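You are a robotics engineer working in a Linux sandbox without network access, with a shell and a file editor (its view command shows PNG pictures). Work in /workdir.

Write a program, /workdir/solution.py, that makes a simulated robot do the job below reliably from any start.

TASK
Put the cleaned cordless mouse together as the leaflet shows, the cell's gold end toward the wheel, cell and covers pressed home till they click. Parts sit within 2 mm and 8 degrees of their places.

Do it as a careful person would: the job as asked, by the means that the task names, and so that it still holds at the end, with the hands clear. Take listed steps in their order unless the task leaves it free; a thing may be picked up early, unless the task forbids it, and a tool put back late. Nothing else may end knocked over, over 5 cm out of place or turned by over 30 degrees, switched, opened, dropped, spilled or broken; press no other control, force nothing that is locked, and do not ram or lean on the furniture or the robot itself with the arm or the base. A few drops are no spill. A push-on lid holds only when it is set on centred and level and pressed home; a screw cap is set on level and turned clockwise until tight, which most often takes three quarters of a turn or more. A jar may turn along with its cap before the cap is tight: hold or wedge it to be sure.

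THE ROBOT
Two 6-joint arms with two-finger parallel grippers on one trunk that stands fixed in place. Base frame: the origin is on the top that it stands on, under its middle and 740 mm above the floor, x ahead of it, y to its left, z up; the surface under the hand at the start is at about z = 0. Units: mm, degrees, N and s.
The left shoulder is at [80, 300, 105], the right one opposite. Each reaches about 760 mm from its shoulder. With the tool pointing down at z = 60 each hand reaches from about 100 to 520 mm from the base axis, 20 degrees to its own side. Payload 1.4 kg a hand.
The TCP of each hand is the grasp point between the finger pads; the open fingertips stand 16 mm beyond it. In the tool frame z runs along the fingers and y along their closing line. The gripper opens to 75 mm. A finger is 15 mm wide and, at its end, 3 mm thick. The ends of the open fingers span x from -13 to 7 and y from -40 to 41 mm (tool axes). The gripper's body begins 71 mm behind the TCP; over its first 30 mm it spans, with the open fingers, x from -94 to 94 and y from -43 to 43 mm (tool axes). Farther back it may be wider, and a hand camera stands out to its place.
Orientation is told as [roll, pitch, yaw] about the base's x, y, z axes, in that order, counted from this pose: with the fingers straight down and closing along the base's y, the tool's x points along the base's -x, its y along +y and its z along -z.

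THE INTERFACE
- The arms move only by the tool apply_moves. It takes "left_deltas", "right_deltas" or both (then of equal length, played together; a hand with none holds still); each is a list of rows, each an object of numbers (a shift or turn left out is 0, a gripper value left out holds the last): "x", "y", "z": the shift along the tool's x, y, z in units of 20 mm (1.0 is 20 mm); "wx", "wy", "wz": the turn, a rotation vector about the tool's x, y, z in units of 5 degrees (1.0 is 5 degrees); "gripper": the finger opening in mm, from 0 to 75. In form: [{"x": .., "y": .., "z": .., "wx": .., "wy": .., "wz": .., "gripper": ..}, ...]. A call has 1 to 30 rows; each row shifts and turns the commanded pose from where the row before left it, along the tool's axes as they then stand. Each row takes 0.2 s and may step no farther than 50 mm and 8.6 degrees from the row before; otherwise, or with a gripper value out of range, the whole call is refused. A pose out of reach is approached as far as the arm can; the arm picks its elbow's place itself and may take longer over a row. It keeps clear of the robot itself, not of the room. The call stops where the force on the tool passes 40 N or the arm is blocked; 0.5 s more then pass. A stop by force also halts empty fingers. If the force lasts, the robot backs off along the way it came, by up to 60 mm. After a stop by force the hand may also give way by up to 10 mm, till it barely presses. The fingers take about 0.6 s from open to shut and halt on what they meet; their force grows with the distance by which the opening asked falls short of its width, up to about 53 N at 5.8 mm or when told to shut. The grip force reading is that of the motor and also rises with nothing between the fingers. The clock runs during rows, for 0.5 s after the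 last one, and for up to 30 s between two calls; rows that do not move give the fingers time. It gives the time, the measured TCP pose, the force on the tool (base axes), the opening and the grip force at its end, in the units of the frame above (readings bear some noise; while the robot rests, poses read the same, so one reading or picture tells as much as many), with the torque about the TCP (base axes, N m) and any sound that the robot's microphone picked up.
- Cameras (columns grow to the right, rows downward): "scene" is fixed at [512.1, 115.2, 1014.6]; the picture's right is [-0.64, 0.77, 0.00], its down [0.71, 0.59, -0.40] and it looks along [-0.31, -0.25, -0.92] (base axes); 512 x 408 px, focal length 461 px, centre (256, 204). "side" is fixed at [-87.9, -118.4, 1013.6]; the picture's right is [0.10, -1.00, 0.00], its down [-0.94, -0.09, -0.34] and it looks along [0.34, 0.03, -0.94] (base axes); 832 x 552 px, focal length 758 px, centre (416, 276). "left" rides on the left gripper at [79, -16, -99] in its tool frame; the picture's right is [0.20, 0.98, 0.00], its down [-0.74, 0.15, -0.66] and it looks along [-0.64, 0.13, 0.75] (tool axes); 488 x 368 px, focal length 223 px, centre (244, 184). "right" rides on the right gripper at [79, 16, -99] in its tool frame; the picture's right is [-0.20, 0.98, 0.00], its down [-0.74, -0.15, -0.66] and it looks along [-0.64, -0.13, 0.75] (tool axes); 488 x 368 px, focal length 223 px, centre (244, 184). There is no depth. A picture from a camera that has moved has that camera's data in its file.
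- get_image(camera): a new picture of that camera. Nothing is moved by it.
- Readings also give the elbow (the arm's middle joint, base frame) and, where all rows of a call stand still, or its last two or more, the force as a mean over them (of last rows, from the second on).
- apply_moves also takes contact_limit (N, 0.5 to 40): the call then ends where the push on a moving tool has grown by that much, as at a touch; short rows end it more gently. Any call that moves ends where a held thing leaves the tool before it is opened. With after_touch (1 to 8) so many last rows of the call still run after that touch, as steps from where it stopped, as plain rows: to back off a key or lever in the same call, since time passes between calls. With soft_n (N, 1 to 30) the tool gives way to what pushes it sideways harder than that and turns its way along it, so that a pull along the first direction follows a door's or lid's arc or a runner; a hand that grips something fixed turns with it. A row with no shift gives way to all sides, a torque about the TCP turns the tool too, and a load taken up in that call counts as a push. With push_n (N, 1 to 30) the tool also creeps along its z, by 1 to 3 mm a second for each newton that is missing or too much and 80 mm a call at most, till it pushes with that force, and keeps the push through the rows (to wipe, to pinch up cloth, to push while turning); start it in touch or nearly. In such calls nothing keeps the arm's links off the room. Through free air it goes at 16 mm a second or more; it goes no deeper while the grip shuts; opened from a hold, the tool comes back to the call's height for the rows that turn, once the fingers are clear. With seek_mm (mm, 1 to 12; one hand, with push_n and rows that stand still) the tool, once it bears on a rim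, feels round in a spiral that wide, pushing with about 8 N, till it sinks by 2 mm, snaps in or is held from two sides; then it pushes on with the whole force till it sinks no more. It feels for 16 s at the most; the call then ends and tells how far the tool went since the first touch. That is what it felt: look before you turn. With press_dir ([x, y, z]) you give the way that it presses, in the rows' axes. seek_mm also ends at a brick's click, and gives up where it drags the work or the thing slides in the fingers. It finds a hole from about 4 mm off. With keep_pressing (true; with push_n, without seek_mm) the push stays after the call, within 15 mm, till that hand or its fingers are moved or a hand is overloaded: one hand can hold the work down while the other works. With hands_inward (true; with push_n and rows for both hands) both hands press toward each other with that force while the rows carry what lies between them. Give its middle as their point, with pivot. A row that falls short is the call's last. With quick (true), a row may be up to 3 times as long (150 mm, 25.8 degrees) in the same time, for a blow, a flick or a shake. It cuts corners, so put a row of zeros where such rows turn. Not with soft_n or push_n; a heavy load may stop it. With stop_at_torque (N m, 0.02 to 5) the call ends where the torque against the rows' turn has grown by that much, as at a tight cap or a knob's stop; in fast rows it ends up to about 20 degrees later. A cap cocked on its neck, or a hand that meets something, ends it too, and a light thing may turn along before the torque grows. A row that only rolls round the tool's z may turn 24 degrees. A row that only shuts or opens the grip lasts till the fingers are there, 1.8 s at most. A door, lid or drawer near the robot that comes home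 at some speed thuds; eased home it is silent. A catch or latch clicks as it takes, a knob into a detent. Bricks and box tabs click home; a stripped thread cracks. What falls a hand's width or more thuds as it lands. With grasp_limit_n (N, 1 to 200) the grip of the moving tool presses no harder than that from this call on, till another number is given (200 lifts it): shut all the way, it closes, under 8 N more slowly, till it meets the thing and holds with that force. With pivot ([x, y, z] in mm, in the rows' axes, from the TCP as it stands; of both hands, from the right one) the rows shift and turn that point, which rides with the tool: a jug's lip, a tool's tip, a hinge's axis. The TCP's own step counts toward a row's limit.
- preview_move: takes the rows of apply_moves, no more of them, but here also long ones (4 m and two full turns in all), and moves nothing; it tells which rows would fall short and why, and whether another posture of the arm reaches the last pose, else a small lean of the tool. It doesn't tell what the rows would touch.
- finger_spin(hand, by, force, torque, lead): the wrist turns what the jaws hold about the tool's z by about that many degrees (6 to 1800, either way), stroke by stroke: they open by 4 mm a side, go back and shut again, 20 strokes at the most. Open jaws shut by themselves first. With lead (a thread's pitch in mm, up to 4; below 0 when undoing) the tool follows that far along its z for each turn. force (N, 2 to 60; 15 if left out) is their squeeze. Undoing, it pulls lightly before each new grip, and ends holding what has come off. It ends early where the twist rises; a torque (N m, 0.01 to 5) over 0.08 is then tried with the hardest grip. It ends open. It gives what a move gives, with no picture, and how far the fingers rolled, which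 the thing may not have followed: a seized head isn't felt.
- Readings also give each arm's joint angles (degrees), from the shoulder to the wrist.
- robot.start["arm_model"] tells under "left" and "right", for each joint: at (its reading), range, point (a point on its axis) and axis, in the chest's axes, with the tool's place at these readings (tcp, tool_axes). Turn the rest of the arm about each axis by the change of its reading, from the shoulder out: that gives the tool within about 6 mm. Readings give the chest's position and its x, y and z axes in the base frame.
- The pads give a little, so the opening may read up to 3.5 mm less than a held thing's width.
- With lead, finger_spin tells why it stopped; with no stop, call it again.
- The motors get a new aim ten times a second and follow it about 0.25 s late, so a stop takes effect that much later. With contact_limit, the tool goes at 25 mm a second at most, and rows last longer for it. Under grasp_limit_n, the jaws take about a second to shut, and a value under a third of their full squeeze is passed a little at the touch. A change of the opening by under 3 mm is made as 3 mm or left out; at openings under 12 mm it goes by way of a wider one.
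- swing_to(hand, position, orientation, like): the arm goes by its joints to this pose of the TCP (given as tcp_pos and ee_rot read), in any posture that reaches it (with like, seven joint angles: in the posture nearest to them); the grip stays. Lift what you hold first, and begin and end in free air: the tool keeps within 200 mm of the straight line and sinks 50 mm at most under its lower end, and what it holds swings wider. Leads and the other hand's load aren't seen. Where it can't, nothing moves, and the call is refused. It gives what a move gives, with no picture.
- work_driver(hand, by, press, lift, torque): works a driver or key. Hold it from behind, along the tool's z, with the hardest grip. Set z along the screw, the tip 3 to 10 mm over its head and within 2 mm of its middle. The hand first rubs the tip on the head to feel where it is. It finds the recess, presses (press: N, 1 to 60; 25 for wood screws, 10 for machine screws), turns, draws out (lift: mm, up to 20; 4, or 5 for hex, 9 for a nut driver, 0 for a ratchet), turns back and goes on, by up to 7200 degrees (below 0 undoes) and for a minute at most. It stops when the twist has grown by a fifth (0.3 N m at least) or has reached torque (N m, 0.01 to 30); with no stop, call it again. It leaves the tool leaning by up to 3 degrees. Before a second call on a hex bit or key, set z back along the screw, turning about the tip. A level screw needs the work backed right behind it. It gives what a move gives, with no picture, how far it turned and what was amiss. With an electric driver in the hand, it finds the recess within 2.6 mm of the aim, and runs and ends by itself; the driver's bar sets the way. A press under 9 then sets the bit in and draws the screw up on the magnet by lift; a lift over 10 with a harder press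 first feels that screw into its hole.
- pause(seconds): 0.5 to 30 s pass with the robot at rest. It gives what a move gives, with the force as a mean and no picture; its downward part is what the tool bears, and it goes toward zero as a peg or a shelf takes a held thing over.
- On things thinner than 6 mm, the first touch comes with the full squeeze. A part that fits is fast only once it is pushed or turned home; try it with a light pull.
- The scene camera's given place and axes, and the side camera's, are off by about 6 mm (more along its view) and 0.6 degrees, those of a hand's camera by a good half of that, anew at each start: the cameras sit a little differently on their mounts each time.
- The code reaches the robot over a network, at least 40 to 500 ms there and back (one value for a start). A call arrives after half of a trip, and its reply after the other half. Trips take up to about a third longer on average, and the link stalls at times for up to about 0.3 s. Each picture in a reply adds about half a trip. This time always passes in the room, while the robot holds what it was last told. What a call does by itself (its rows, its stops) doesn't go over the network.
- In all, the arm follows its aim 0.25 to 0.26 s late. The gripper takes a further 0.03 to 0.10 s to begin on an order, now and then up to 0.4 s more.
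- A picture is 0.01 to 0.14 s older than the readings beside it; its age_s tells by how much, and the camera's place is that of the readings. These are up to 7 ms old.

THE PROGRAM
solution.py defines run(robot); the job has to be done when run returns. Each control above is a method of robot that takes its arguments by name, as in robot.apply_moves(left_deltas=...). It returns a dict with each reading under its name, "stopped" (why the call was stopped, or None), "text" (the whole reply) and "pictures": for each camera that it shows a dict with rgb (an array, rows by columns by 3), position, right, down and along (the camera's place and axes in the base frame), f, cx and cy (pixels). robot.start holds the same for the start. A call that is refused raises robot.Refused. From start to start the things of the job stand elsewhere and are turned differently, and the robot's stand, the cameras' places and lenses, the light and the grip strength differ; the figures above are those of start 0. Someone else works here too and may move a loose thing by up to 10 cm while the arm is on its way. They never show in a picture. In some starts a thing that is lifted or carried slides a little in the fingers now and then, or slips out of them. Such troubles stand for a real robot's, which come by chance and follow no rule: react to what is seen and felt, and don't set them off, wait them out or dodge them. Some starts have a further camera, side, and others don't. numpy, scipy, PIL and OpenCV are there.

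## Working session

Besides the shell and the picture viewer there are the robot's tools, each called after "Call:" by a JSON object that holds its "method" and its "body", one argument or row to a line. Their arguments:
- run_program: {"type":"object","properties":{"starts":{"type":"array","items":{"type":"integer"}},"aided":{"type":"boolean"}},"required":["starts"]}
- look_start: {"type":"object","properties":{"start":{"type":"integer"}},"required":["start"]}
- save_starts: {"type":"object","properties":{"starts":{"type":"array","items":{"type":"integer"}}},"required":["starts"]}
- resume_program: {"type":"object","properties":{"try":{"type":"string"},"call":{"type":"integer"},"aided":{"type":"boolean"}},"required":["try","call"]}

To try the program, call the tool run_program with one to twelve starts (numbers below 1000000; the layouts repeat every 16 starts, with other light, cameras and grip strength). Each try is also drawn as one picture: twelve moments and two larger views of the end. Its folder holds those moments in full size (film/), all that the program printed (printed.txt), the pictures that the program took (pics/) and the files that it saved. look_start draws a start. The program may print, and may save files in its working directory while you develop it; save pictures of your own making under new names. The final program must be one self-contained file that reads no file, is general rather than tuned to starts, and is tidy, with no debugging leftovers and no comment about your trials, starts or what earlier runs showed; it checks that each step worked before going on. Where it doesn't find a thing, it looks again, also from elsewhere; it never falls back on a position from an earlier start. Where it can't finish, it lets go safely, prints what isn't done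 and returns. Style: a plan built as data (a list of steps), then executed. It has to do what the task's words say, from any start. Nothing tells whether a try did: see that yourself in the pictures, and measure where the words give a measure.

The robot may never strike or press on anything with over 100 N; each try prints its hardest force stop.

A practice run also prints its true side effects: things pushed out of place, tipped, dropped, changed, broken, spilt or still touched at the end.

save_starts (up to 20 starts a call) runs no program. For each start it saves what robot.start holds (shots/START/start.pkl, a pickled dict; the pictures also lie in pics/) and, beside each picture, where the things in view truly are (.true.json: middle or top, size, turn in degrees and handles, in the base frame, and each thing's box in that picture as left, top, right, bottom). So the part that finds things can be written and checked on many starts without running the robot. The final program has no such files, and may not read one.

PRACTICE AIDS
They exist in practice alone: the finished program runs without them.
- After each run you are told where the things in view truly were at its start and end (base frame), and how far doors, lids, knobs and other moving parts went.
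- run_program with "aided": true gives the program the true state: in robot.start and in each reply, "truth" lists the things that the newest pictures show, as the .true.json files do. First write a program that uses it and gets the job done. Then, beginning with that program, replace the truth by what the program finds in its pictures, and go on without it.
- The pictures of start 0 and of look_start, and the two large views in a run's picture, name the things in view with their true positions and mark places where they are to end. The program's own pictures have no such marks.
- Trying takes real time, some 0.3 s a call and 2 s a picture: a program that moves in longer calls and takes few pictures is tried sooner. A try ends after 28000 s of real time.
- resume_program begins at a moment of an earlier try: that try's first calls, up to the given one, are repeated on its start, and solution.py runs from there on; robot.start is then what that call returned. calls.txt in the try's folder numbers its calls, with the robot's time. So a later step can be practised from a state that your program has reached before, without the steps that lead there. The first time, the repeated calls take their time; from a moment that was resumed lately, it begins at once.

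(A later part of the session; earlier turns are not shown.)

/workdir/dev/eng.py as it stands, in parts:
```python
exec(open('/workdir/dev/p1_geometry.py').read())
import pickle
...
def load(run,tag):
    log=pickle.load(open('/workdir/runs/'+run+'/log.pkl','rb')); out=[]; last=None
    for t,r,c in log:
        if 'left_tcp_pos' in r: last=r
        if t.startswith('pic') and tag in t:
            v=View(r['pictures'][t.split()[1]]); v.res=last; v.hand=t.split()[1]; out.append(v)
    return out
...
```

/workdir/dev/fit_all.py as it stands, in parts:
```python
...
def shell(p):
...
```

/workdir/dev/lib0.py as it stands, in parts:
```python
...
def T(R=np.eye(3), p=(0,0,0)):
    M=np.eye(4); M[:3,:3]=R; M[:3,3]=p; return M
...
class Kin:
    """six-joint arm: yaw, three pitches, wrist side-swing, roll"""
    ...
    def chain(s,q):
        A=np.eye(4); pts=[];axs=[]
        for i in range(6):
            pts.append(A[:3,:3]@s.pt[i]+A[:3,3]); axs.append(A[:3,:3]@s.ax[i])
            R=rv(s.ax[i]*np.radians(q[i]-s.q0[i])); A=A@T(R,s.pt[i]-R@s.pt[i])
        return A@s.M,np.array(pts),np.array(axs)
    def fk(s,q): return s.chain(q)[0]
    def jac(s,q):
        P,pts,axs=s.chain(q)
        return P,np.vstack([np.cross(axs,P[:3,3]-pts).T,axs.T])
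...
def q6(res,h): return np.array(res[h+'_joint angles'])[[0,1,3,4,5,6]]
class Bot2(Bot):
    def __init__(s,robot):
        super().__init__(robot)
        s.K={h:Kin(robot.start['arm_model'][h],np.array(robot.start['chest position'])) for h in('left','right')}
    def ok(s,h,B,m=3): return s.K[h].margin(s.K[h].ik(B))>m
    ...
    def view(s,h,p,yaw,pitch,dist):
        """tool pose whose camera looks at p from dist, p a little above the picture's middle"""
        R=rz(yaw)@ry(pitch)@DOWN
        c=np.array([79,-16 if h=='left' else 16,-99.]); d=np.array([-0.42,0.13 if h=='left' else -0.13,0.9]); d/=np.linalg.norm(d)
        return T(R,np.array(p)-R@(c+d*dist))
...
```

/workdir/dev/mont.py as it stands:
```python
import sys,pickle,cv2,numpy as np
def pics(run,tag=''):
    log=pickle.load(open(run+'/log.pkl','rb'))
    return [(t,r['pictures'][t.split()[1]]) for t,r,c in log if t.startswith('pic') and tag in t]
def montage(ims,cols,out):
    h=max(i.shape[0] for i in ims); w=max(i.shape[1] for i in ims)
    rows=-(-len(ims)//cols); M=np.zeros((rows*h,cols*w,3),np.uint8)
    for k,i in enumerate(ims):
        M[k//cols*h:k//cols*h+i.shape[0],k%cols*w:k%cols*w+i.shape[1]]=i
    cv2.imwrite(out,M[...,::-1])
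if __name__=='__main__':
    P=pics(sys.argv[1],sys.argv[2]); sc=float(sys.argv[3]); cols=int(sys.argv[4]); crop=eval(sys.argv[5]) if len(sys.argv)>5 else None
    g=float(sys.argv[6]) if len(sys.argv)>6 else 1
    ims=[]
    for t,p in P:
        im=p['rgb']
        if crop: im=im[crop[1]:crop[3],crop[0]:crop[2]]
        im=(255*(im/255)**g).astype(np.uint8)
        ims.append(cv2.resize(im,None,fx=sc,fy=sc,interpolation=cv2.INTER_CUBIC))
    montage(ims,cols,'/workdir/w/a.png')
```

Call:
{"method": "run_program", "body": {
  "starts": [2],
  "aided": true
}}

```text
start 2: the program ran to its end; ended at 79 s after 330 calls; force stops 0; side effects: none; picture: runs/011_start2/film.png
truly, at the start (base frame, mm): mouse bottom shell middle [354.0, -154.0, 10.0], turned -46.0 degrees; mouse board middle [162.0, 19.0, 8.0], turned -104.0 degrees; mouse wheel middle [189.0, 176.0, 12.0], turned 12.0 degrees; penlight cell middle [49.0, -79.0, 7.0], turned 7.0 degrees; button cover middle [314.0, -258.0, 14.0], turned -168.0 degrees; palm cover middle [171.0, -345.0, 15.0], turned -121.0 degrees; leaflet middle [567.0, -209.0, 133.0], turned -91.0 degrees; scorched cell middle [279.0, 485.0, 13.0], turned -90.0 degrees; spare cell rest middle [278.0, 485.0, 3.0], turned -90.0 degrees; cell rest middle [268.0, 80.0, 3.0], turned -90.0 degrees; wheel holder middle [318.0, 5.0, 5.0], turned -90.0 degrees; pack cover middle [278.0, 700.0, 20.0], turned -90.0 degrees; battery pack shell middle [278.0, 700.0, 16.0], turned -90.0 degrees; leaflet middle [587.0, 700.0, 133.0], turned -90.0 degrees
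truly, at the end (base frame, mm): mouse bottom shell middle [354.0, -154.0, 10.0], turned -46.0 degrees; mouse board middle [162.0, 19.0, 8.0], turned -104.0 degrees; mouse wheel middle [189.0, 176.0, 12.0], turned 12.0 degrees; penlight cell middle [49.0, -79.0, 7.0], turned 7.0 degrees; button cover middle [314.0, -258.0, 14.0], turned -168.0 degrees; palm cover middle [171.0, -345.0, 15.0], turned -121.0 degrees; cell rest middle [268.0, 80.0, 3.0], turned -90.0 degrees; wheel holder middle [318.0, 5.0, 5.0], turned -90.0 degrees; scorched cell middle [279.0, 485.0, 13.0], turned -90.0 degrees; spare cell rest middle [278.0, 485.0, 3.0], turned -90.0 degrees
-4.1 -3.7  6.8 -0.6 -0.7]
-30 [381.8, 259.7, 12.5] [-0.9, 2.8, 25.0] [0.23, 0.01, -0.02] [-0.3 -4.7 -4.   7.6 -0.8 -0.7]
-35 [381.0, 259.6, 11.8] [-2.0, 3.9, 28.1] [0.24, -0.03, 0.01] [-0.3 -5.3 -4.2  8.6 -0.8 -0.7]
time: 36.9
left_tcp_pos: [381.9, 259.2, 12.0]
left_ee_rot: [-1.7, -0.8, 49.9]
left_force: [-2.7, 3.0, 27.1]
left_mean force: [-2.68, 3.38, 26.79]
left_torque: [0.25, 0.0, 0.02]
left_grip_width: 0.0
left_grip_force: 38.1
left_joint angles: [1.0, 20.2, 0.0, 107.0, 51.0, 89.6, 50.9]
left_elbow: [171.1, 298.1, 353.0]
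right_tcp_pos: [60.9, -536.4, 130.3]
right_ee_rot: [0.1, 0.2, -90.6]
right_force: [0.5, 1.4, -1.1]
right_mean force: [0.11, 1.93, -0.99]
right_torque: [0.0, 0.0, -0.05]
right_grip_width: 75.0
right_grip_force: 0.1
right_joint angles: [-90.0, 2.0, 0.0, 101.4, 76.8, 89.9, 0.6]
right_elbow: [60.0, -328.9, 369.0]
left joints allow a turn about the tool's z of: [180.0, -60.0]
chest position: [-0.1, -0.0, 104.9]
chest axes: [[1.0, 0.0, 0.0003], [0.0, 1.0, 0.0002], [-0.0003, -0.0002, 1.0]]
time: 42.3
left_tcp_pos: [383.1, 259.4, 13.1]
left_ee_rot: [-1.3, -0.4, 50.0]
left_force: [0.1, 2.5, 20.3]
left_mean force: [0.66, 1.68, 16.69]
left_torque: [0.16, 0.01, 0.04]
left_grip_width: 0.0
left_grip_force: 38.1
left_joint angles: [0.9, 20.7, 0.0, 105.9, 52.1, 89.5, 50.8]
left_elbow: [173.1, 298.1, 352.1]
right_tcp_pos: [60.9, -537.0, 130.4]
right_ee_rot: [0.1, 0.1, -90.6]
right_force: [0.4, 1.9, -0.6]
right_mean force: [0.44, 1.66, -1.14]
right_torque: [0.01, 0.02, -0.01]
right_grip_width: 75.0
right_grip_force: 0.0
right_joint angles: [-90.0, 2.0, 0.0, 101.3, 76.8, 89.9, 0.6]
right_elbow: [60.0, -328.9, 369.0]
left joints allow a turn about the tool's z of: [180.0, -60.0]
chest position: [-0.1, -0.0, 104.9]
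chest axes: [[1.0, 0.0, 0.0003], [0.0, 1.0, 0.0002], [-0.0003, -0.0002, 1.0]]
[378.0, 259.4, 17.2] [-0.4, 0.3, 50.0]
time: 44.6
left_tcp_pos: [304.4, 194.0, 106.3]
left_ee_rot: [-0.4, -1.4, -15.2]
left_force: [-0.9, -0.3, -0.3]
left_torque: [-0.04, -0.05, 0.03]
left_grip_width: 0.0
left_grip_force: 38.5
left_joint angles: [22.1, 7.1, 0.0, 101.1, 70.4, 89.8, 7.0]
left_elbow: [109.1, 280.1, 367.0]
right_tcp_pos: [60
every row is in reach left hand would fall short: row 15 (row 15: the arm would meet the robot's body; short by 3.0 mm and 1.0 degrees; no clear posture reaches the last pose from here; it does with the tool turned by [-5.0, 14.0, -1.0] degrees about the base axes) ['stopped', 'text', 'left hand would fall short', 'truth', 'pictures']
```

```bash
cd /workdir/dev; export OMP_NUM_THREADS=1 OPENBLAS_NUM_THREADS=1; head -9 ../runs/011_start2/printed.txt; python3 - <<'EOF'
exec(open('lib0.py').read())
import re,collections
np.set_printoptions(precision=2,suppress=True,linewidth=250)
log=pickle.load(open('../runs/011_start2/log.pkl','rb'))
S=pickle.load(open('../shots/2/start.pkl','rb')); K=Kin(S['arm_model']['left'],np.array(S['chest position']))
E=[];Tq=[]
for t,r,c in log:
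    if t=='press':
        q=q6(r,'left'); P,J=K.jac(q); J[:3]/=1000
        Tq.append(J.T@np.r_[r['left_force'],r['left_torque']]); E.append(np.radians(q-r['qcmd']))
E=np.array(E);Tq=np.array(Tq)
for j in range(6):
    p=np.polyfit(E[:,j],Tq[:,j],1); print(j,p,np.std(Tq[:,j]-np.polyval(p,E[:,j])).round(3),Tq[:,j].min().round(2),Tq[:,j].max().round(2))
G=pickle.load(open('../runs/011_start2/guard.pkl','rb'))
print(collections.Counter(re.sub(r'[-\d.]+','N',t)[:110] for q,t in G).most_common(8))
ok=[];bad=[]
for qs,t in G:
    m=re.search(r'\(row (\d+)',t); n=int(m[1]) if m else 16
    ok+=qs[:n]
    if m and 'meet' in t: bad.append(qs[n])
pickle.dump((ok,bad),open('guard1.pkl','wb')); print(len(ok),len(bad))
EOF
```

```text
20 [382.0, 259.3, 29.0] [-0.1, -0.1, 0.6] [0.02, 0.08, -0.06] [-0.  -0.8 -1.   1.2 -0.5 -0.7]
10 [381.5, 259.3, 19.1] [0.8, 0.2, 1.7] [-0.04, 0.02, -0.04] [-0.  -1.  -0.8  1.1 -0.5 -0.7]
0 [382.2, 259.3, 14.6] [1.7, 1.1, 10.1] [0.11, -0.01, -0.03] [-0.  -1.5 -1.5  2.2 -0.5 -0.7]
-5 [382.2, 259.5, 14.4] [0.8, 1.5, 10.8] [0.11, 0.0, 0.0] [-0.  -1.9 -2.1  3.2 -0.5 -0.7]
-10 [382.3, 259.5, 14.1] [1.1, 2.4, 13.7] [0.11, 0.03, 0.01] [-0.1 -2.4 -2.6  4.2 -0.5 -0.7]
-15 [382.3, 259.5, 13.5] [1.3, 2.8, 18.2] [0.14, 0.03, 0.0] [-0.1 -2.8 -3.1  5.1 -0.5 -0.7]
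-20 [382.3, 259.7, 13.2] [0.6, 2.0, 19.8] [0.13, 0.03, -0.05] [-0.1 -3.4 -3.6  6.2 -0.5 -0.7]
-25 [382.0, 259.8, 13.0] [-0.7, 3.2, 21.9] [0.17, 0.04, 0.02] [-0.2 -4.1 -3.7  6.8 -0.6 -0.7]
-30 [381.8, 259.7, 12.5] [-0.9, 2.8, 25.0] [0.23, 0.01, -0.02] [-0.3 -4.7 -4.   7.6 -0.8 -0.7]
0 [42.19 -0.61] 0.279 -2.06 0.1
1 [73.89 -0.68] 0.751 -8.7 -0.09
2 [77.17  0.05] 0.542 -5.63 -0.02
3 [13.46 -0.55] 0.372 -0.16 2.03
4 [9.38 0.  ] 0.14 -0.85 0.16
5 [ 5.6  -0.04] 0.078 -0.32 0.0
[('every row is in reach', 148), ("left hand would fall short: row N (row N: the arm would meet the robot's body; short by N mm and N degrees; no", 39), ("left hand would fall short: row N, N (row N: the arm would meet the robot's body; short by N mm and N degrees;", 37), ("left hand would fall short: row N, N, N (row N: the arm would meet the robot's body; short by N mm and N degre", 31), ("left hand would fall short: row N, N, N, N (row N: the arm would meet the robot's body; short by N mm and N de", 17), ("left hand would fall short: row N, N, N, N, N (row N: the arm would meet the robot's body; short by N mm and N", 11), ("left hand would fall short: row N, N, N, N, N, N (row N: the arm would meet the robot's body; short by N mm an", 10), ("left hand would fall short: row N, N, N, N, N, N, N (row N: the arm would meet the robot's body; short by N mm", 6)]
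4360 152
```

```bash
cd /workdir/dev; export OMP_NUM_THREADS=1 OPENBLAS_NUM_THREADS=1; cat > fit_g.py <<'EOF'
exec(open('lib0.py').read())
from scipy.optimize import minimize
np.set_printoptions(precision=0,suppress=True,linewidth=250)
S=pickle.load(open('../shots/2/start.pkl','rb')); K=Kin(S['arm_model']['left'],np.array(S['chest position']))
ok,bad=pickle.load(open('guard1.pkl','rb')); ok=[q for q in ok if K.fk(q)[2,3]<90]
C=[K.chain(q) for q in ok+bad]; P=np.array([c[0] for c in C]); J=np.array([c[1] for c in C]); y=np.r_[np.ones(len(ok)),-np.ones(len(bad))]
def seg(X,a,b):
    d=b-a; t=np.clip(((X-a)*d).sum(-1)/(d*d).sum(-1),0,1); return np.linalg.norm(X-a-t[...,None]*d,axis=-1)
x0=np.array([85,-105,25, 45,-55,28, -70,-60,45,22, 30, 45,45, 25,0, 55,60, 45,35, 8.])
def clear(x):
    sp=np.array([(x[0],-16,x[1],x[2]),(-8,x[3],x[4],x[5]),(-8,-x[3],x[4],x[5]),(x[6],x[8],x[7],x[9]),(x[6],-x[8],x[7],x[9]),(-44,0,-125,x[10]),(-44,0,-185,x[11]),(0,39,8,x[19]),(0,-39,8,x[19])])
    X=np.einsum('nij,kj->nki',P[:,:3,:3],sp[:,:3])+P[:,None,:3,3]
    X=np.concatenate([X,J[:,3:4]],1); r=np.r_[sp[:,3],x[12]]
    pole=seg(X,np.zeros(3),np.array([x[14],0,600.]))-x[13]
    foot=np.maximum(np.hypot(X[...,0],X[...,1])-50,X[...,2]-x[16])
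    base=seg(X,np.array([60,300,0.]),np.array([60,300,105.]))-x[15]
    upper=seg(X,J[:,1:2],J[:,2:3])-x[17]
    D=np.stack([pole,foot,base,upper],-1)-r[:,None]
    return D
f=lambda x:(np.logaddexp(0,-y*clear(x).min((1,2))/3)*np.where(y>0,1,3)).sum()+(((x-x0)/12)**2).sum()
r=minimize(f,x0,method='Powell',options=dict(maxiter=12,xtol=.1,ftol=1e-4)); x=r.x; print(x,r.fun)
D=clear(x); d=D.min((1,2)); print(np.sort(d[y>0])[:25],np.sort(d[y<0])[::-1][:40])
import collections; print(collections.Counter(divmod(int(a.argmin()),4) for a in D[y<0]))
EOF
python3 fit_g.py
```

```text
[  75. -108.   34.   56.  -83.   39.  -79.  -87.   54.   41.   30.   45.   45.   10.  -22.   50.   61.   35.   35.    9.] 523.6213685740398
[-25. -22. -20. -16. -15. -15. -15. -14. -14. -14. -13. -13. -13. -12. -12. -11. -11. -11. -10. -10. -10. -10.  -9.  -9.  -9.] [25. 20. 19. 15. 14. 13. 13. 12. 12. 11. 10.  9.  6.  6.  5.  4.  3.  3.  3.  3.  3.  1.  1.  1.  1.  1.  1.  1. -0. -0. -0. -0. -0. -1. -1. -2. -2. -2. -2. -2.]
Counter({(0, 3): 30, (4, 0): 21, (1, 3): 21, (2, 3): 14, (0, 0): 12, (4, 1): 8, (3, 1): 7, (2, 0): 6, (0, 2): 6, (8, 1): 5, (3, 0): 5, (2, 1): 4, (3, 2): 4, (0, 1): 3, (1, 2): 2, (7, 1): 1, (4, 3): 1, (1, 1): 1, (2, 2): 1})
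```

```bash
cd /workdir/dev; python3 - <<'EOF'
import pickle
log=pickle.load(open('../runs/011_start2/log.pkl','rb'))
for t,r,c in log[-3:]: print(t,r['time'],r['left_tcp_pos'],r['left_ee_rot'],r['left_joint angles'],list(r)[:4])
p=pickle.load(open('../shots/2/start.pkl','rb'))['pictures']['left']; print({k:v for k,v in p.items() if k!='rgb'})
EOF
tail -3 ../runs/011_start2/calls.txt | cut -c1-200; head -3 ../runs/011_start2/calls.txt | cut -c1-200
```

```text
push 43.5 [378.0, 259.4, 17.2] [-0.4, 0.3, 50.0] [0.9, 20.5, 0.0, 105.4, 54.0, 89.5, 50.9] ['stopped', 'text', 'time', 'left_tcp_pos']
 44.6 [304.4, 194.0, 106.3] [-0.4, -1.4, -15.2] [22.1, 7.1, 0.0, 101.1, 70.4, 89.8, 7.0] ['stopped', 'text', 'time', 'left_tcp_pos']
go left 46.6 [299.8, 199.2, 107.3] [-0.2, 0.0, -19.2] [22.2, 7.1, 0.0, 101.1, 71.8, 89.8, 3.0] ['stopped', 'text', 'time', 'left_tcp_pos']
{'position': array([320.4, 277.1, 214.6]), 'right': array([-0.2122,  0.9772, -0.0093]), 'down': array([0.7433, 0.1676, 0.6476]), 'along': array([ 0.6344,  0.1304, -0.7619]), 'f': 222.8, 'cx': 244.0, 'cy': 184.0, 'age_s': 0.02}
328 78.6 s preview_move
329 78.7 s preview_move
330 78.8 s preview_move
1 2.2 s apply_moves
2 6.6 s apply_moves
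3 10.2 s apply_moves
```

```bash
cd /workdir/dev; cat > p1_geometry.py <<'EOF'
"""Puts a cordless mouse together: board, wheel, cell, button cover and palm cover into the shell.

The scene camera tells roughly where the parts lie. A hand's camera then fits a model of each part
to its picture, and the arm is corrected until the part in the fingers is over its seat. Lengths
are in mm, angles in degrees, forces in N.
"""
import itertools
from dataclasses import dataclass, field

import cv2
import numpy as np
from scipy.spatial import ConvexHull
from scipy.spatial.transform import Rotation


class Trouble(Exception):
    """A step went wrong in a way that another attempt may put right."""


# ---------------------------------------------------------------- poses (4 x 4 matrices)

def pose(rotation=np.eye(3), position=(0, 0, 0)):
    matrix = np.eye(4)
    matrix[:3, :3], matrix[:3, 3] = rotation, position
    return matrix


def turn(x=0, y=0, z=0):
    """The pose that is turned by this rotation vector."""
    return pose(cv2.Rodrigues(np.radians(np.array([x, y, z], float)))[0])


def shift(x=0, y=0, z=0):
    return pose(position=(x, y, z))


def flat(x, y, z, yaw):
    return shift(x, y, z) @ turn(z=yaw)


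def inverse(matrix):
    return pose(matrix[:3, :3].T, -matrix[:3, :3].T @ matrix[:3, 3])


def apply(matrix, points):
    return np.asarray(points, float) @ matrix[:3, :3].T + matrix[:3, 3]


def twist(step):
    return shift(*step[:3]) @ turn(*step[3:])


def untwist(matrix):
    return np.r_[matrix[:3, 3], Rotation.from_matrix(matrix[:3, :3]).as_rotvec(degrees=True)]


def gap(start, end):
    """Shift and rotation vector from one pose to another, along the base's axes."""
    return np.r_[end[:3, 3] - start[:3, 3], untwist(end @ inverse(start))[3:]]


def yaw_of(matrix):
    return np.degrees(np.arctan2(matrix[1, 0] - matrix[0, 1], matrix[0, 0] + matrix[1, 1]))


def tilt_of(matrix):
    return np.degrees(np.arccos(np.clip(matrix[2, 2], -1, 1)))


def wrap(angle):
    return (angle + 180) % 360 - 180


def length(vectors):
    return np.linalg.norm(vectors, axis=-1)


def unit(vectors):
    return vectors / np.maximum(length(vectors), 1e-9)[..., None]


def lattice(*axes):
    return np.stack(np.meshgrid(*axes), -1).astype(float)


EOF
cat > p2_models.py <<'EOF'
# ---------------------------------------------------------------- shapes

TABLE, SHELL, BLACK, FINGER, WHITE, CIRCUIT, GOLD, BLUE, RED, STEEL, GREY, BRIGHT = range(12)


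class Model:
    """A solid made of convex pieces, each given as (corners, stuff)."""

    def __init__(self, pieces):
        self.pieces = pieces
        points, planes, edges, owners = [], [], [], []
        for number, (corners, _) in enumerate(pieces):
            hull = ConvexHull(corners)
            faces, face = np.unique(hull.equations.round(4), axis=0, return_inverse=True)
            face = face.ravel() + len(planes)
            for i, (triangle, beside) in enumerate(zip(hull.simplices + len(points), hull.neighbors)):
                edges += [(triangle[k - 1], triangle[k - 2], face[i], face[j])
                          for k, j in enumerate(beside) if j > i and face[i] != face[j]]
            owners += [number] * len(faces)
            points += list(hull.points)
            planes += list(faces)
        self.points, self.planes, self.edges, self.owners = map(np.array, (points, planes, edges, owners))
        self.stuffs = np.array([stuff for _, stuff in pieces])
        self.sharp = (self.planes[self.edges[:, 2], :3] * self.planes[self.edges[:, 3], :3]).sum(1) < 0.85

    def heights(self, eye):
        """How far the eye stands in front of each face."""
        return self.planes[:, :3] @ eye + self.planes[:, 3]

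    def cast(self, eye, rays):
        """For each ray, one over the depth at which it meets the solid (0: never) and the stuff there."""
        heights = self.heights(eye)
        heights[abs(heights) < 1e-6] = -1e-6
        scaled = (-self.planes[:, :3] / heights[:, None]).astype(np.float32)
        entry, leave = np.zeros((2, len(self.pieces), len(rays)), np.float32)
        for bound, faces, extreme in ((entry, heights > 0, np.minimum), (leave, heights < 0, np.maximum)):
            pieces, first = np.unique(self.owners[faces], return_index=True)
            bound[pieces] = extreme.reduceat(rays.astype(np.float32) @ scaled[faces].T, first, axis=1).T
        nearness = np.where(entry > np.maximum(leave, 0), entry, 0)
        return nearness.max(0), self.stuffs[nearness.argmax(0)]


def box(xs, ys, zs):
    return list(itertools.product(xs, ys, zs))


def lathe(axis, profile, at=(0, 0, 0), sides=24):
    """A round solid about the x, y or z axis, from pairs of radius and place along that axis."""
    angles = np.linspace(0, 2 * np.pi, sides, endpoint=False)
    ring = np.c_[np.cos(angles), np.sin(angles)]
    return np.vstack([np.insert(radius * ring, axis, along, axis=1) for radius, along in profile]) + at


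def outline(inset, z, count=49):
    """The mouse's oval outline; the first half of its points goes round the front."""
    angles = np.linspace(0, 2 * np.pi, count)
    ring = np.c_[np.cos(angles), np.sin(angles)]
    ring /= (abs(ring) ** 2.6).sum(1, keepdims=True) ** (1 / 2.6)
    return np.c_[ring * (27 - inset, 54 - inset), np.full(count, z)]


def wall(corners, sections, stuff):
    rings = [outline(inset, z) for inset, z in corners]
    return [(np.vstack([ring[k:k + 2] for ring in rings]), stuff) for k in range(sections)]


def mirrored(pieces):
    return pieces + [(np.multiply(corners, (-1, 1, 1)), stuff) for corners, stuff in pieces]


def moved(pieces, place):
    return [(apply(place, corners), stuff) for corners, stuff in pieces]


def shell_pieces():
    return [(np.vstack([outline(1, 0), outline(0, 1.5), outline(0, 5)]), SHELL),
            *wall([(2.5, 4.9), (4.5, 9.9), (4.65, 9.9), (4.65, 4.9)], 48, SHELL),
            *mirrored([(lathe(2, [(1.5, 1), (1.5, 9.5), (0.5, 12.2)], (10, 12, 0), 12), SHELL),
                       (box((7.55, 10), (-5, -1), (5, 15.3)), SHELL),
                       (box((7.55, 10), (-40, -36), (5, 15.3)), SHELL)]),
            (box((-4.5, 4.5), (6, 7), (5, 18.9)), GOLD),
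            (box((-4.5, 4.5), (-48.3, -47.5), (5, 18.9)), STEEL),
            (box((11.9, 18.1), (-8.8, -7.4), (5, 5.1)), WHITE),
            (box((14.3, 15.7), (-11.2, -5), (5, 5.1)), WHITE),
            (box((12, 17.8), (-31.8, -29), (5, 5.1)), WHITE)]


def board_pieces():
    horns = [(box((4.6, 7.9), (inner, outer), (11.9, 13.7)) + box((6, 7.9), (flare, outer), (16,)), WHITE)
             for inner, flare, outer in ((2.05, 0, -1.5), (5.95, 8, 9.5))]
    return [(box((-15, 15), (-15, 15), (0, 1.45)), CIRCUIT),
            (box((-4, 4), (-14, -9.2), (1.45, 3.6)), BLACK),
            *mirrored([(lathe(2, [(4.3, 1.45), (4.3, 1.5)], (10, -10, 0)), WHITE),
                       (lathe(2, [(2.15, 1.45), (2.15, 1.55)], (10, -10, 0)), CIRCUIT),
                       (box((4.6, 7.9), (-1.5, 9.5), (1.45, 11.9)), WHITE), *horns,
                       (box((9.35, 14.5), (1, 13), (1.45, 7.2)), BLACK),
                       (box((10.8, 13.2), (8.8, 10.4), (7.2, 7.9)), RED)])]


def wheel_pieces():
    return [(lathe(0, [(10.8, -3.5), (12, -2), (12, 2), (10.8, 3.5)], sides=36), BLACK),
            (lathe(0, [(8.5, -3.6), (8.5, 3.6)]), WHITE),
            (lathe(0, [(1.5, -8.5), (1.5, 8.5)], sides=16), WHITE)]


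def cell_pieces():
    return [(lathe(1, [(6.95, -25), (6.95, 9.3)], sides=32), BLUE),
            (lathe(1, [(6.95, 9.3), (6.95, 24)], sides=32), GOLD),
            (lathe(1, [(2.4, 24), (2.4, 25.6)], sides=16), STEEL),
            (lathe(1, [(5.15, -25.1), (5.15, -25)]), STEEL)]


def button_cover_pieces():
    def half_width(y):
        return 27 * (1 - (y / 54) ** 2.6) ** (1 / 2.6)

    def roof(x, y):
        ridge = (12.8 + 2.2 * y / 54) * (1 - y / 54)
        return x, y, 16.6 + ridge * max(1 - (abs(x) / half_width(y)) ** 2.44, 0) ** 0.48

    rows = 54 * np.sin(np.linspace(0, 1.44, 13))
    button = [roof(5.3 + (half_width(y) - 5.3) * part, y)
              for y in rows for part in (0, 0.3, 0.55, 0.72, 0.85, 0.94, 0.985, 1)]
    strips = [([roof(x, y) for x in (-5.3, 5.3) for y in ends] + box((-5.3, 5.3), ends, (16.6,)), GREY)
              for ends in ((0, 13), (39.5, 53.6))]
    pieces = (wall([(0, 0), (2, 0), (0, 16.6), (2, 16.6)], 24, BLACK) + strips
              + mirrored([(button + box((5.3,), rows, (16.6,)), BLACK)]))
    return moved(pieces, shift(y=-26.9))


def palm_cover_pieces():
    rim = outline(0, 0)[:25]
    lengthwise = (rim[:, 1] / 54) ** 2
    dome = [np.c_[rim[:, :2] * size, 17 + 12.1 * ((1 - lengthwise) * (1 - size ** 2.74) ** 0.55
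                                                  + lengthwise * (1 - size ** 3.3) ** 0.58)]
            for size in (1, 0.985, 0.95, 0.89, 0.8, 0.68, 0.52, 0.3, 0)]
    pieces = wall([(0, 0), (2, 0), (0, 17), (2, 17)], 24, RED) + [(np.vstack(dome), RED)]
    return moved(pieces, flat(0, 26.9, 0, 180))


def finger_model(opening, last=-56):
    """Both fingers in the tool's frame, from their tips back to the given z."""
    sections = [box((-3.5, 5.7), (0.1, 2.3), (14.9,)), box((-5.8, 6.7), (0.1, 2.8), (13.4,)),
                box((-17.5, 6.7), (0.1, 5.1), (0.2,)), box((-29, 6.7), (0.9, 7.4), (-12.7,)),
                box((-17.6 + 0.9 * last, 6.7), (0.1 - 0.06 * last, 2.1 - 0.42 * last), (last,))]
    finger = moved([(sum(sections[:4], []), FINGER), (sum(sections[3:], []), FINGER)], shift(y=opening / 2))
    return Model(finger + [(corners * (1, -1, 1), stuff) for corners, stuff in finger])


FINGERTIPS = np.array([1.0, 0.0, 15.0])  # the middle of the fingers' end in the tool's frame
LEAFLET = Model([(box((0, 193), (-210, 210), (0,)) + box((135,), (-210, 210), (265,)), WHITE)])


@dataclass(eq=False)
class Part:
    """A part of the mouse. Its y axis points to the mouse's nose; the fingers close along its x."""
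    name: str
    model: Model
    rest: float             # height of its origin over the table
    seat: tuple             # place of its origin in the shell
    grip: tuple             # where the fingertips go
    width: float            # between the fingers
    squeeze: float
    way_in: tuple = ()      # stations on the way down to the seat: offset from it and allowed error
    spin: int = None        # the axis about which it looks the same
    press: tuple = None     # where the fingertips press it home, and how far apart they stand

    def __post_init__(self):
        self.top = self.model.points[:, 2].max()
        self.radius = np.sqrt(ConvexHull(self.model.points[:, :2]).volume / np.pi)

    def spread(self, *values):
        """Uncertainties of its pose, less the turn that cannot be seen."""
        return np.where(np.arange(-3, 3) == (np.nan if self.spin is None else self.spin), 0.01, values)


BOTTOM = Part('bottom shell', Model(shell_pieces()), 0, (0, 0, 0), (0, -4, 3), 54, 20)
BOARD = Part('board', Model(board_pieces()), 0, (0, 22, 5), (0, 4, 10.3), 15.8, 18,
             (((0, 2, 22), 1.2), ((0, 0.5, 10), 0.6)))
WHEEL = Part('wheel', Model(wheel_pieces()), 12, (0, 26, 18.5), (0, 0, 5.3), 7, 18,
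             (((0, 0, 20), 0.8), ((0, 0, 7), 0.7)), spin=0)
CELL = Part('cell', Model(cell_pieces()), 7, (0, -21, 12.2), (0, 0, -3.8), 14, 30,
            (((0, 0, 17), 0.6), ((0, 0, 7), 0.8)), spin=1, press=((0, 0, 6.5), 0))
BUTTON_COVER = Part('button cover', Model(button_cover_pieces()), 0, (0, 27, 5), (0, -15, 7), 54, 25,
                    (((0, 0, 28), 1.5), ((0, 0.3, 11), 0.7)), press=((0, -6, 22), 24))
PALM_COVER = Part('palm cover', Model(palm_cover_pieces()), 0, (0, -27, 5), (0, 15, 7), 54, 25,
                  (((0, -3, 32), 1.2), ((0, -1.2, 8), 0.7)), press=((0, 5, 28), 12))
PARTS = (BOTTOM, BOARD, WHEEL, CELL, BUTTON_COVER, PALM_COVER)


EOF
cat > p3_vision.py <<'EOF'
# ---------------------------------------------------------------- seeing

# Each stuff's tone: brightness, red over green and blue over green, as logarithms relative to the
# table in the same picture. Rows: stuff, mean tone, spread.
TONES = [(TABLE, (-.2, .02, 0), (.35, .07, .06)), (SHELL, (-.9, .36, .22), (.5, .13, .11)),
         (BLACK, (-1.4, .35, .2), (.5, .16, .14)), (FINGER, (-1.2, .3, .15), (.4, .13, .1)),
         (WHITE, (0, .36, .14), (.4, .13, .1)), (CIRCUIT, (-.8, -.2, -.2), (.45, .3, .2)),
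         (GOLD, (-.5, .6, -.7), (.55, .2, .45)), (BLUE, (-.8, -.1, .85), (.45, .3, .35)),
         (RED, (-.8, 1.6, .15), (.45, .55, .2)), (STEEL, (-.4, .25, .12), (.7, .18, .12)),
         (GREY, (-.8, .38, .25), (.5, .12, .1)), (BRIGHT, (0, .2, .1), (.4, .5, .4))]
COLOURS = np.array([(125, 190, 155), (66, 68, 72), (42, 42, 45), (48, 52, 50), (190, 190, 185), (35, 90, 50),
                    (160, 125, 50), (35, 55, 130), (160, 35, 35), (120, 135, 125), (80, 82, 88),
                    (160, 190, 170)], float)


@dataclass(eq=False)
class Body:
    """A model at a pose, with the pose that is expected of it and by how much it may differ."""
    model: Model
    pose: np.ndarray
    spread: np.ndarray = None
    expected: np.ndarray = None
    fit: float = 0.0        # the share of its edges that the picture bears out


class Shot:
    """A picture, its camera's pose, and the known bodies that stand in the way."""

    def __init__(self, picture, camera=None, blockers=(), background=TABLE):
        self.rgb = picture['rgb'].astype(np.float32)
        self.focal, self.centre = picture['f'], np.array([picture['cx'], picture['cy']]) - 0.5
        self.camera = self.told_camera(picture) if camera is None else camera
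        self.blockers, self.background = list(blockers), background
        self.table = self.table_colour()
        self.agreement = self.agreements(cv2.GaussianBlur(self.rgb, (0, 0), 0.6))
        self.visible = np.ones(self.rgb.shape[:2], np.float32)
        for body in blockers:
            self.hide(body)

    @staticmethod
    def told_camera(picture):
        axes = np.array([picture['right'], picture['down'], picture['along']]).T
        return pose(Rotation.from_matrix(axes).as_matrix(), picture['position'])

    def table_colour(self):
        colours = cv2.blur(self.rgb, (5, 5))[::3, ::3].reshape(-1, 3) + 4
        red, blue = np.log(colours[:, ::2] / colours[:, 1:2]).T
        green = colours[(red < -0.17) & (red > -0.8) & (blue < 0.1) & (blue > -0.5) & (colours[:, 1] > 60)]
        if len(green) < 50:
            raise Trouble('the table is not in view')
        low, high = np.percentile(green[:, 1], [50, 90])
        return np.median(green[(green[:, 1] >= low) & (green[:, 1] <= high)], axis=0)

    def tones(self, colours):
        red, green, blue = np.moveaxis(np.log((np.maximum(colours, 0) + 4) / self.table), -1, 0)
        return np.stack([(red + green + blue) / 3, red - green, blue - green], -1)

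    def agreements(self, colours):
        """For each stuff, from 0 to 1, how well the colours agree with it."""
        tones = self.tones(colours)
        misfit = np.full((BRIGHT + 1,) + tones.shape[:-1], np.inf, np.float32)
        for stuff, mean, spread in TONES:
            misfit[stuff] = np.minimum(misfit[stuff], (((tones - mean) / spread) ** 2).sum(-1))
        return 1 / (1 + (np.maximum(misfit - 0.6 * misfit[:BRIGHT].min(0), 0) / 6) ** 2)

    def hide(self, body):
        for corners, _ in body.model.pieces:
            corners = apply(inverse(self.camera) @ body.pose, corners)
            if corners[:, 2].min() > 5:
                hull = cv2.convexHull(self.pixels(corners).round().astype(np.int32))
                cv2.fillConvexPoly(self.visible, hull, 0)

    def pixels(self, points):
        """Where points, given in the camera's frame, show in the picture."""
        return self.centre + self.focal * points[..., :2] / np.maximum(points[..., 2:], 1)

    def read(self, layer, points):
        """The values of a layer of the picture at a grid of points in the base frame."""
        pixels = self.pixels(apply(inverse(self.camera), points))
        return cv2.remap(layer, pixels.astype(np.float32), None, cv2.INTER_LINEAR)

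    def cast(self, bodies, pixels):
        rays = np.c_[(pixels - self.centre) / self.focal, np.ones(len(pixels))]
        nearness, stuffs = np.zeros(len(rays)), np.full(len(rays), self.background)
        for body in bodies:
            camera = inverse(body.pose) @ self.camera
            near, stuff = body.model.cast(camera[:3, 3], rays @ camera[:3, :3].T)
            nearness, stuffs = np.maximum(nearness, near), np.where(near > nearness, stuff, stuffs)
        return nearness, stuffs

    def slide(self, body, reach, others=()):
        """Shifts a body across the view, by up to reach, to where its colours agree best with the
        picture and the table shows all round it. Gives the agreement, from 0 to 1."""
        seen = inverse(self.camera) @ body.pose
        corners = self.pixels(apply(seen, body.model.points))
        step = max(np.ptp(corners, axis=0).max() / 44, 0.4)
        size = (np.ptp(corners, axis=0) / step).astype(int) + 9
        origin = corners.min(0) - 4 * step
        grid = origin + step * lattice(range(size[0]), range(size[1]))
        nearness, stuffs = (layer.reshape(size[::-1]) for layer in self.cast([body], grid.reshape(-1, 2)))
        inside = nearness > 0
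        around = (cv2.dilate(inside.astype(np.uint8), np.ones((7, 7))) > 0) & ~inside
        if others:
            near, stuff = (layer.reshape(size[::-1]) for layer in self.cast(others, grid.reshape(-1, 2)))
            inside, stuffs = inside & (near < nearness), np.where(near > nearness, stuff, stuffs)
        weights = np.where(inside, np.bincount(stuffs[inside], minlength=BRIGHT + 1)[stuffs] + 4.0, np.inf) ** -0.5
        weights = 0.65 * weights / max(weights.sum(), 1e-6) + 0.35 * around / max(around.sum(), 1)

        cells = int(reach * self.focal / max(seen[2, 3], 30) / step)
        window = origin + step * lattice(range(-cells, size[0] + cells), range(-cells, size[1] + cells))

        def correlate(layer, mask):
            layer = cv2.remap(layer, window.astype(np.float32), None, cv2.INTER_LINEAR)
            return cv2.matchTemplate(layer, mask.astype(np.float32), cv2.TM_CCORR)

        shown = correlate(self.visible, weights)
        agreed = sum(correlate(self.agreement[stuff] * self.visible, weights * (stuffs == stuff))
                     for stuff in np.unique(stuffs))
        scores = agreed / (0.85 * shown + 0.15)
        _, best, _, at = cv2.minMaxLoc(scores)
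        offset = (np.array(at) - cells) * step * seen[2, 3] / self.focal
        body.pose = shift(*self.camera[:3, :2] @ offset) @ body.pose
        return best

    def edges(self, body, scene, creases):
        """Points on the body's edges that should show: in its own frame, as pixels, the way across
        the edge, and the stuffs on the two sides."""
        model, seen = body.model, inverse(self.camera) @ body.pose
        one, other = (model.heights(inverse(seen)[:3, 3]) > 0)[model.edges[:, 2:].T]
        ends = model.points[model.edges[(one != other) | (one & other & model.sharp & creases), :2]]
        lines = np.diff(self.pixels(apply(seen, ends)), axis=1)[:, 0]
        reached = np.cumsum(length(lines))
        stops = np.arange(0.5, reached[-1], max(1, reached[-1] / 2500))
        which = np.searchsorted(reached, stops)
        left = ((reached[which] - stops) / length(lines)[which])[:, None]
        points = ends[which, 0] * left + ends[which, 1] * (1 - left)
        pixels, depth = self.pixels(apply(seen, points)), apply(seen, points)[:, 2]
        across = unit(lines[which, ::-1] * (1, -1))
        nearness, stuffs = (layer.reshape(4, -1) for layer in self.cast(
            scene, np.vstack([pixels + offset * across for offset in (-0.03, 0.03, -0.8, 0.8)])))
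        depths = 1 / np.maximum(nearness[:2], 1e-6)
        bend = abs(nearness[2:].sum(0) - nearness[:2].sum(0)) * depth * self.focal
        real = (stuffs[0] != stuffs[1]) | creases & ((np.ptp(depths, axis=0) > 0.7) | (bend > 0.4))
        keep = (real & (depths.min(0) > depth - 0.3) & (stuffs[:2] == stuffs[2:]).all(0)
                & (pixels > 3).all(1) & (pixels < np.subtract(self.rgb.shape[1::-1], 4)).all(1))
        return points[keep], pixels[keep], across[keep], stuffs[:2, keep]

    def offsets(self, pixels, across, stuffs, reach):
        """How far across each expected edge the picture has one between those stuffs, and how surely."""
        offsets = np.arange(-4 * reach - 8, 4 * reach + 9) / 4
        line = pixels[:, None] + across[:, None] * offsets[:, None]
        colours = sum(cv2.remap(self.rgb, (line + side * across[:, None, ::-1] * (1, -1)).astype(np.float32),
                                None, cv2.INTER_CUBIC, borderMode=cv2.BORDER_REPLICATE)
                      for side in (-0.7, 0, 0.7)) / 3
        rows, offsets = np.arange(len(pixels)), offsets[8:-8]
        before, after = self.agreements(colours)[stuffs, rows]
        agreed = np.maximum(before[:, :-16], before[:, 3:-13]) * np.maximum(after[:, 16:], after[:, 13:-3])
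        change = colours[:, 10:-6] - colours[:, 6:-10]
        contrast, strength = COLOURS[stuffs[1]] - COLOURS[stuffs[0]], length(change)
        faint = length(contrast) < 40
        right_way = faint[:, None] | ((unit(change) * unit(contrast)[:, None]).sum(-1) > -0.1)
        peaks = strength * right_way * (strength >= np.roll(strength, 1, 1)) * (strength > np.roll(strength, -1, 1))
        best = 1 + (np.sqrt(peaks) * agreed * np.exp(-(offsets / reach) ** 2 * 0.8))[:, 1:-1].argmax(1)
        left, middle, right = (strength[rows, best + k] for k in (-1, 0, 1))
        found = offsets[best] + np.clip(0.5 * (left - right) / np.minimum(left - 2 * middle + right, -1e-6), -1, 1) / 4
        return found, np.clip((peaks[rows, best] - 5) / 25, 0, 1) * agreed[rows, best] * np.where(faint, 0.5, 1), faint

    def fit(self, bodies, reaches=(4, 3, 2, 1.5, 1.5)):
        """Adjusts the bodies' poses until their edges lie on the picture's."""
        for body in bodies:
            body.expected = body.pose if body.expected is None else body.expected
        for reach, body in itertools.product(reaches, bodies):
            points, pixels, across, stuffs = self.edges(body, bodies + self.blockers, reach < 3)
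            if len(points) < 12:
                body.fit = 0.0
                continue
            found, sure, faint = self.offsets(pixels, across, stuffs, reach)
            seen = inverse(self.camera) @ body.pose
            spots = apply(seen, points)
            slope = np.c_[across, -(across * spots[:, :2]).sum(1) / spots[:, 2]] * self.focal / spots[:, 2:]
            slope = slope @ seen[:3, :3]
            slopes = np.c_[slope, np.radians(np.cross(points, slope))]
            prior, back = body.spread ** -2.0, untwist(inverse(body.pose) @ body.expected)
            step = np.zeros(6)
            for scale in np.maximum(0.3, reach / 3 * 0.7 ** np.arange(6)):
                weights = sure / (1 + ((found - slopes @ step) / scale) ** 2) ** 2 / scale ** 2 / 3
                body.information = slopes.T @ (slopes * weights[:, None]) + np.diag(prior)
                step = np.linalg.solve(body.information, slopes.T @ (weights * found) + prior * back)
            body.pose = body.pose @ twist(step)
            borne_out = (abs(found - slopes @ step) < 0.7) & (sure > 0.1)
            body.fit = (borne_out & ~faint).sum() / ((~faint).sum() + 5)

    def spots(self, part, count):
        """The places on the table that look most like a lone thing of the part's size and colours."""
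        grid = lattice(WORK_X, WORK_Y, [part.rest + part.top / 2])[:, :, 0]
        stuffs = [stuff for stuff in set(part.model.stuffs) if stuff != STEEL]
        own = self.agreement[stuffs].max(0) * (1 - self.agreement[TABLE]) * self.visible
        other = (1 - self.agreement[TABLE]) * self.visible
        size = part.radius / (WORK_X[1] - WORK_X[0])
        scores = (cv2.GaussianBlur(self.read(own, grid), (0, 0), 0.6 * size)
                  - 0.9 * cv2.GaussianBlur(self.read(other, grid), (0, 0), 1.3 * size))
        peaks = (scores == cv2.dilate(scores, np.ones((int(size) * 2 + 1,) * 2))) & (scores > 0.06)
        return grid[peaks][np.argsort(-scores[peaks])[:count], :2]

    def find(self, part, spots):
        """The best match for the part lying at one of these spots: (agreement, body), or (0, None)."""
        matches = []
        for x, y in spots:
            trials = [Body(part.model, flat(x, y, part.rest, yaw)) for yaw in range(0, 180 if part is WHEEL else 360, 15)]
            scores = np.array([self.slide(body, 8 + part.radius / 2) for body in trials])
            peaks = (scores >= np.roll(scores, 1)) & (scores >= np.roll(scores, -1))
            matches += [(scores[k], trials[k]) for k in np.flatnonzero(peaks)]
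        matches.sort(key=lambda match: -match[0])
        best = (0.0, None)
        for score, body in matches[:5]:
            if score > max(matches[0][0] - 0.15, 0.45):
                self.ground(body, part)
                self.slide(body, 4)
                body.spread = part.spread(8, 8, 5, 2, 2, 10)
                self.fit([body])
                score = 0.7 * self.slide(body, 0) + 0.3 * body.fit
                best = max(best, (score, body), key=lambda match: match[0])
        return best

    def ground(self, body, part):
        """Moves a body along the line of sight until it rests on the table."""
        sight = body.pose[:3, 3] - self.camera[:3, 3]
        body.pose = shift(*sight * (part.rest - body.pose[2, 3]) / sight[2]) @ body.pose


WORK_X, WORK_Y = np.arange(0, 540, 2.0), np.arange(-450, 450, 2.0)  # the stretch of table that is searched


def find_leaflet(shot):
    """The leaflet's stand as a body, found by its foot and its lower sides; None if it is not in view."""
    def edge_points(inset):
        up = np.linspace(15, 110, 6)
        foot = [(inset * 0.45 if inset > 0 else inset, y, max(inset, 0) * 0.89) for y in np.linspace(-195, 195, 22)]
        return np.array(foot + [(0.45 * s, side * (210 - inset), 0.89 * s) for s in up for side in (-1, 1)])

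    paper = cv2.dilate(shot.agreement[WHITE] * (1 - shot.agreement[TABLE]), np.ones((3, 3)))

    def search(xs, ys, yaws, inset):
        places = lattice(xs, ys, [0]).reshape(-1, 1, 3)
        scores = [sum(shot.read(layer, places + apply(turn(z=yaw), edge_points(side * inset))).mean(1)
                      for layer, side in ((paper, 1), (shot.agreement[TABLE], -1))) / 2 for yaw in yaws]
        k, i = np.unravel_index(np.argmax(scores), np.shape(scores))
        return scores[k][i], places[i, 0, 0], places[i, 0, 1], yaws[k]

    _, x, y, yaw = search(np.arange(320, 700, 10), np.arange(-420, 420, 14), np.arange(-48, 49, 4), 14)
    score, x, y, yaw = search(x + np.arange(-20, 21, 2), y + np.arange(-20, 21, 3), yaw + np.arange(-5, 6), 4)
    return Body(LEAFLET, flat(x, y, 0, yaw), fit=score) if score > 0.7 else None


EOF
cat > dv.py <<'EOF'
"""dev helpers"""
import pickle,glob,json,time
exec(''.join(open(f'/workdir/dev/{n}.py').read() for n in('p1_geometry','p2_models','p3_vision')))
np.set_printoptions(precision=2,suppress=True,linewidth=220)
TN={'bottom shell':'mouse bottom shell','board':'mouse board','wheel':'mouse wheel','cell':'penlight cell','button cover':'button cover','palm cover':'palm cover'}
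def truth(n):
    T={}
    for f in glob.glob(f'/workdir/shots/{n}/pics/*.true.json'):
        d=json.load(open(f)); d=d if isinstance(d,list) else d.get('things',d)
        for t in d:
            if t['centre'][1]<440: T[t['name']]=t
    return T
def draw(shot,bodies,size=None,out=400,at=None,g=0.6,text=''):
    X=apply(inverse(shot.camera),apply(bodies[0].pose,bodies[0].model.points.mean(0)) if at is None else at)
    size=size or np.ptp(bodies[0].model.points,axis=0).max()*1.7
    c=shot.pixels(X); k=out/(size*shot.focal/X[2]); M=np.array([[k,0,out/2-k*c[0]],[0,k,out/2-k*c[1]]])
    im=cv2.warpAffine((255*(shot.rgb/255)**g).astype(np.uint8),M,(out,out),flags=cv2.INTER_CUBIC)
    for b,col in zip(bodies,[(255,0,255),(255,255,0),(0,255,255)]*3):
        for p in np.round(shot.edges(b,list(bodies)+shot.blockers,True)[1]*k+M[:,2]).astype(int):
            if 0<=p[0]<out-1 and 0<=p[1]<out-1: im[p[1]:p[1]+1+(k>4),p[0]:p[0]+1+(k>4)]=col
    cv2.putText(im,text,(3,14),0,.45,(0,0,0),3); cv2.putText(im,text,(3,14),0,.45,(255,255,255),1)
    return im
from mont import montage
EOF
cat > t_scene.py <<'EOF'
from dv import *
for n in [0,1,2,3,4,37,6,7,8,9,10,11,12,13,14,15]:
    s=pickle.load(open(f'../shots/{n}/start.pkl','rb')); T=truth(n); t0=time.time()
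    shot=Shot(s['pictures']['scene']); L=find_leaflet(shot); out=f'{n:2d} '
    if L:
        t=T['leaflet']; out+=f"leaf {L.fit:.2f} {(apply(L.pose,(96.5,0,0))-t['centre'])[:2].round()} {wrap(yaw_of(L.pose)-t['yaw']-90):.0f} |"; shot.hide(L)
    for p in PARTS:
        t=T[TN[p.name]]; sp=shot.spots(p,5); d=length(sp-t['centre'][:2]); sc,b=shot.find(p,sp)
        out+=f" {p.name[:3]} #{d.argmin() if d.min()<25 else '-'} {sc:.2f}"+(f" {length(b.pose[:2,3]-t['centre'][:2]):3.0f} {wrap(yaw_of(b.pose)-t['yaw']):4.0f}|" if b else '         |')
    print(out,f'{time.time()-t0:.1f}s')
EOF
export OMP_NUM_THREADS=1 OPENBLAS_NUM_THREADS=1; python3 t_scene.py
```

```text
 0  bot #0 0.90  13   -0| boa #- 0.51 114  -96| whe #- 0.54 480   13| cel #0 0.83  13    3| but #1 0.78  10   -0| pal #0 0.86  11    1| 4.7s
 1 leaf 0.91 [ 0. -5.] 0 | bot #2 0.90   2   -1| boa #- 0.55 234  -90| whe #- 0.55 326   -7| cel #0 0.82   6   -0| but #1 0.86   3   -0| pal #0 0.85   5    0| 5.5s
 2 leaf 0.70 [ 7. 26.] 0 | bot #3 0.89  10    0| boa #- 0.56 296  118| whe #- 0.55 629   34| cel #0 0.81   9   -4| but #0 0.81  10    0| pal #0 0.77  10    1| 4.6s
 3 leaf 0.94 [-4.  5.] 0 | bot #1 0.89   8   -1| boa #- 0.57 315   57| whe #- 0.53 396   68| cel #0 0.78   8   -2| but #2 0.86   9   -1| pal #0 0.86   8    0| 4.7s
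 4 leaf 0.94 [-10.  12.] 0 | bot #1 0.92  15    1| boa #- 0.52 691  155| whe #- 0.57 294   61| cel #0 0.76  19    6| but #3 0.86  16    0| pal #0 0.88  14    1| 4.7s
37 leaf 0.95 [-0. -5.] 1 | bot #1 0.91   6    0| boa #- 0.61 346 -121| whe #- 0.47 383 -174| cel #0 0.80   6    7| but #2 0.83   8   -0| pal #0 0.84   6    1| 4.7s
 6 leaf 0.89 [-9. -4.] 0 | bot #1 0.91  10    1| boa #- 0.56 529   69| whe #- 0.61 274  152| cel #0 0.79  11   -2| but #2 0.84  11   -0| pal #0 0.87  11   -0| 4.5s
 7 leaf 0.83 [-7. -9.] 0 | bot #1 0.88   7   -0| boa #- 0.51 632   43| whe #- 0.59 431  -66| cel #0 0.78  10   -6| but #3 0.86   7   -0| pal #0 0.89   9   -1| 4.5s
 8 leaf 0.93 [1. 1.] -1 | bot #1 0.92   1   -1| boa #- 0.61 525   37| whe #- 0.62 414  166| cel #0 0.81   1    2| but #2 0.86   1   -0| pal #0 0.86   1    1| 4.5s
 9 leaf 0.91 [-1. -2.] 0 | bot #1 0.92   1   -1| boa #- 0.54 339  122| whe #- 0.63 545  -36| cel #0 0.84   3   -4| but #1 0.86   2    0| pal #0 0.87   3   -1| 4.4s
10 leaf 0.92 [1. 5.] -1 | bot #3 0.89   6    0| boa #- 0.58 508  -86| whe #- 0.64 410  -88| cel #- 0.54 690   66| but #3 0.84   7    0| pal #0 0.82   5    1| 4.2s
11 leaf 0.84 [ 6. 13.] 0 | bot #1 0.89  13    0| boa #- 0.58 697  151| whe #- 0.58 645  179| cel #0 0.80  13    2| but #1 0.86  13   -0| pal #0 0.75  14    2| 4.4s
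12 leaf 0.94 [-1. -3.] 0 | bot #1 0.90   1   -0| boa #- 0.52 548  170| whe #- 0.48 218  -79| cel #0 0.81   4    5| but #1 0.83   1    0| pal #0 0.84   1   -5| 4.6s
13 leaf 0.92 [ -7. -12.] 0 | bot #1 0.88  13   -0| boa #- 0.62 200   25| whe #- 0.58 270  -28| cel #0 0.79  14   -2| but #- 0.55 686 -172| pal #0 0.81  10    1| 4.2s
14 leaf 0.83 [5. 3.] 0 | bot #3 0.89   1   -0| boa #- 0.52 492 -123| whe #- 0.63 557 -132| cel #0 0.80   6   -4| but #1 0.80   6   -0| pal #0 0.86   5   -1| 4.3s
15 leaf 0.81 [-9. -8.] 0 | bot #- 0.60 304 -110| boa #- 0.57 578  119| whe #- 0.46 104  128| cel #0 0.81   9   -1| but #1 0.84  10   -0| pal #0 0.72  11    1| 4.1s
```

```bash
cd /workdir/dev; export OMP_NUM_THREADS=1 OPENBLAS_NUM_THREADS=1; python3 - <<'EOF'
from dv import *
ims=[];a=[]
for nm in('mouse board','mouse wheel'):
  for n in [1,2,3,37,7,9,12,14]:
    s=pickle.load(open(f'../shots/{n}/start.pkl','rb')); T=truth(n); shot=Shot(s['pictures']['scene'])
    c=shot.pixels(apply(inverse(shot.camera),T[nm]['centre'])).astype(int); sl=np.s_[c[1]-16:c[1]+16,c[0]-16:c[0]+16]
    ims.append(cv2.resize(s['pictures']['scene']['rgb'][sl],(160,160),interpolation=0))
    a.append(cv2.resize((np.dstack([shot.agreement[k][sl] for k in(WHITE,TABLE,BLACK)])*255).astype(np.uint8),(160,160),interpolation=0))
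montage(ims[:8]+a[:8]+ims[8:]+a[8:],8,'/workdir/w/a.png')
EOF
```

```text
(no output)
```

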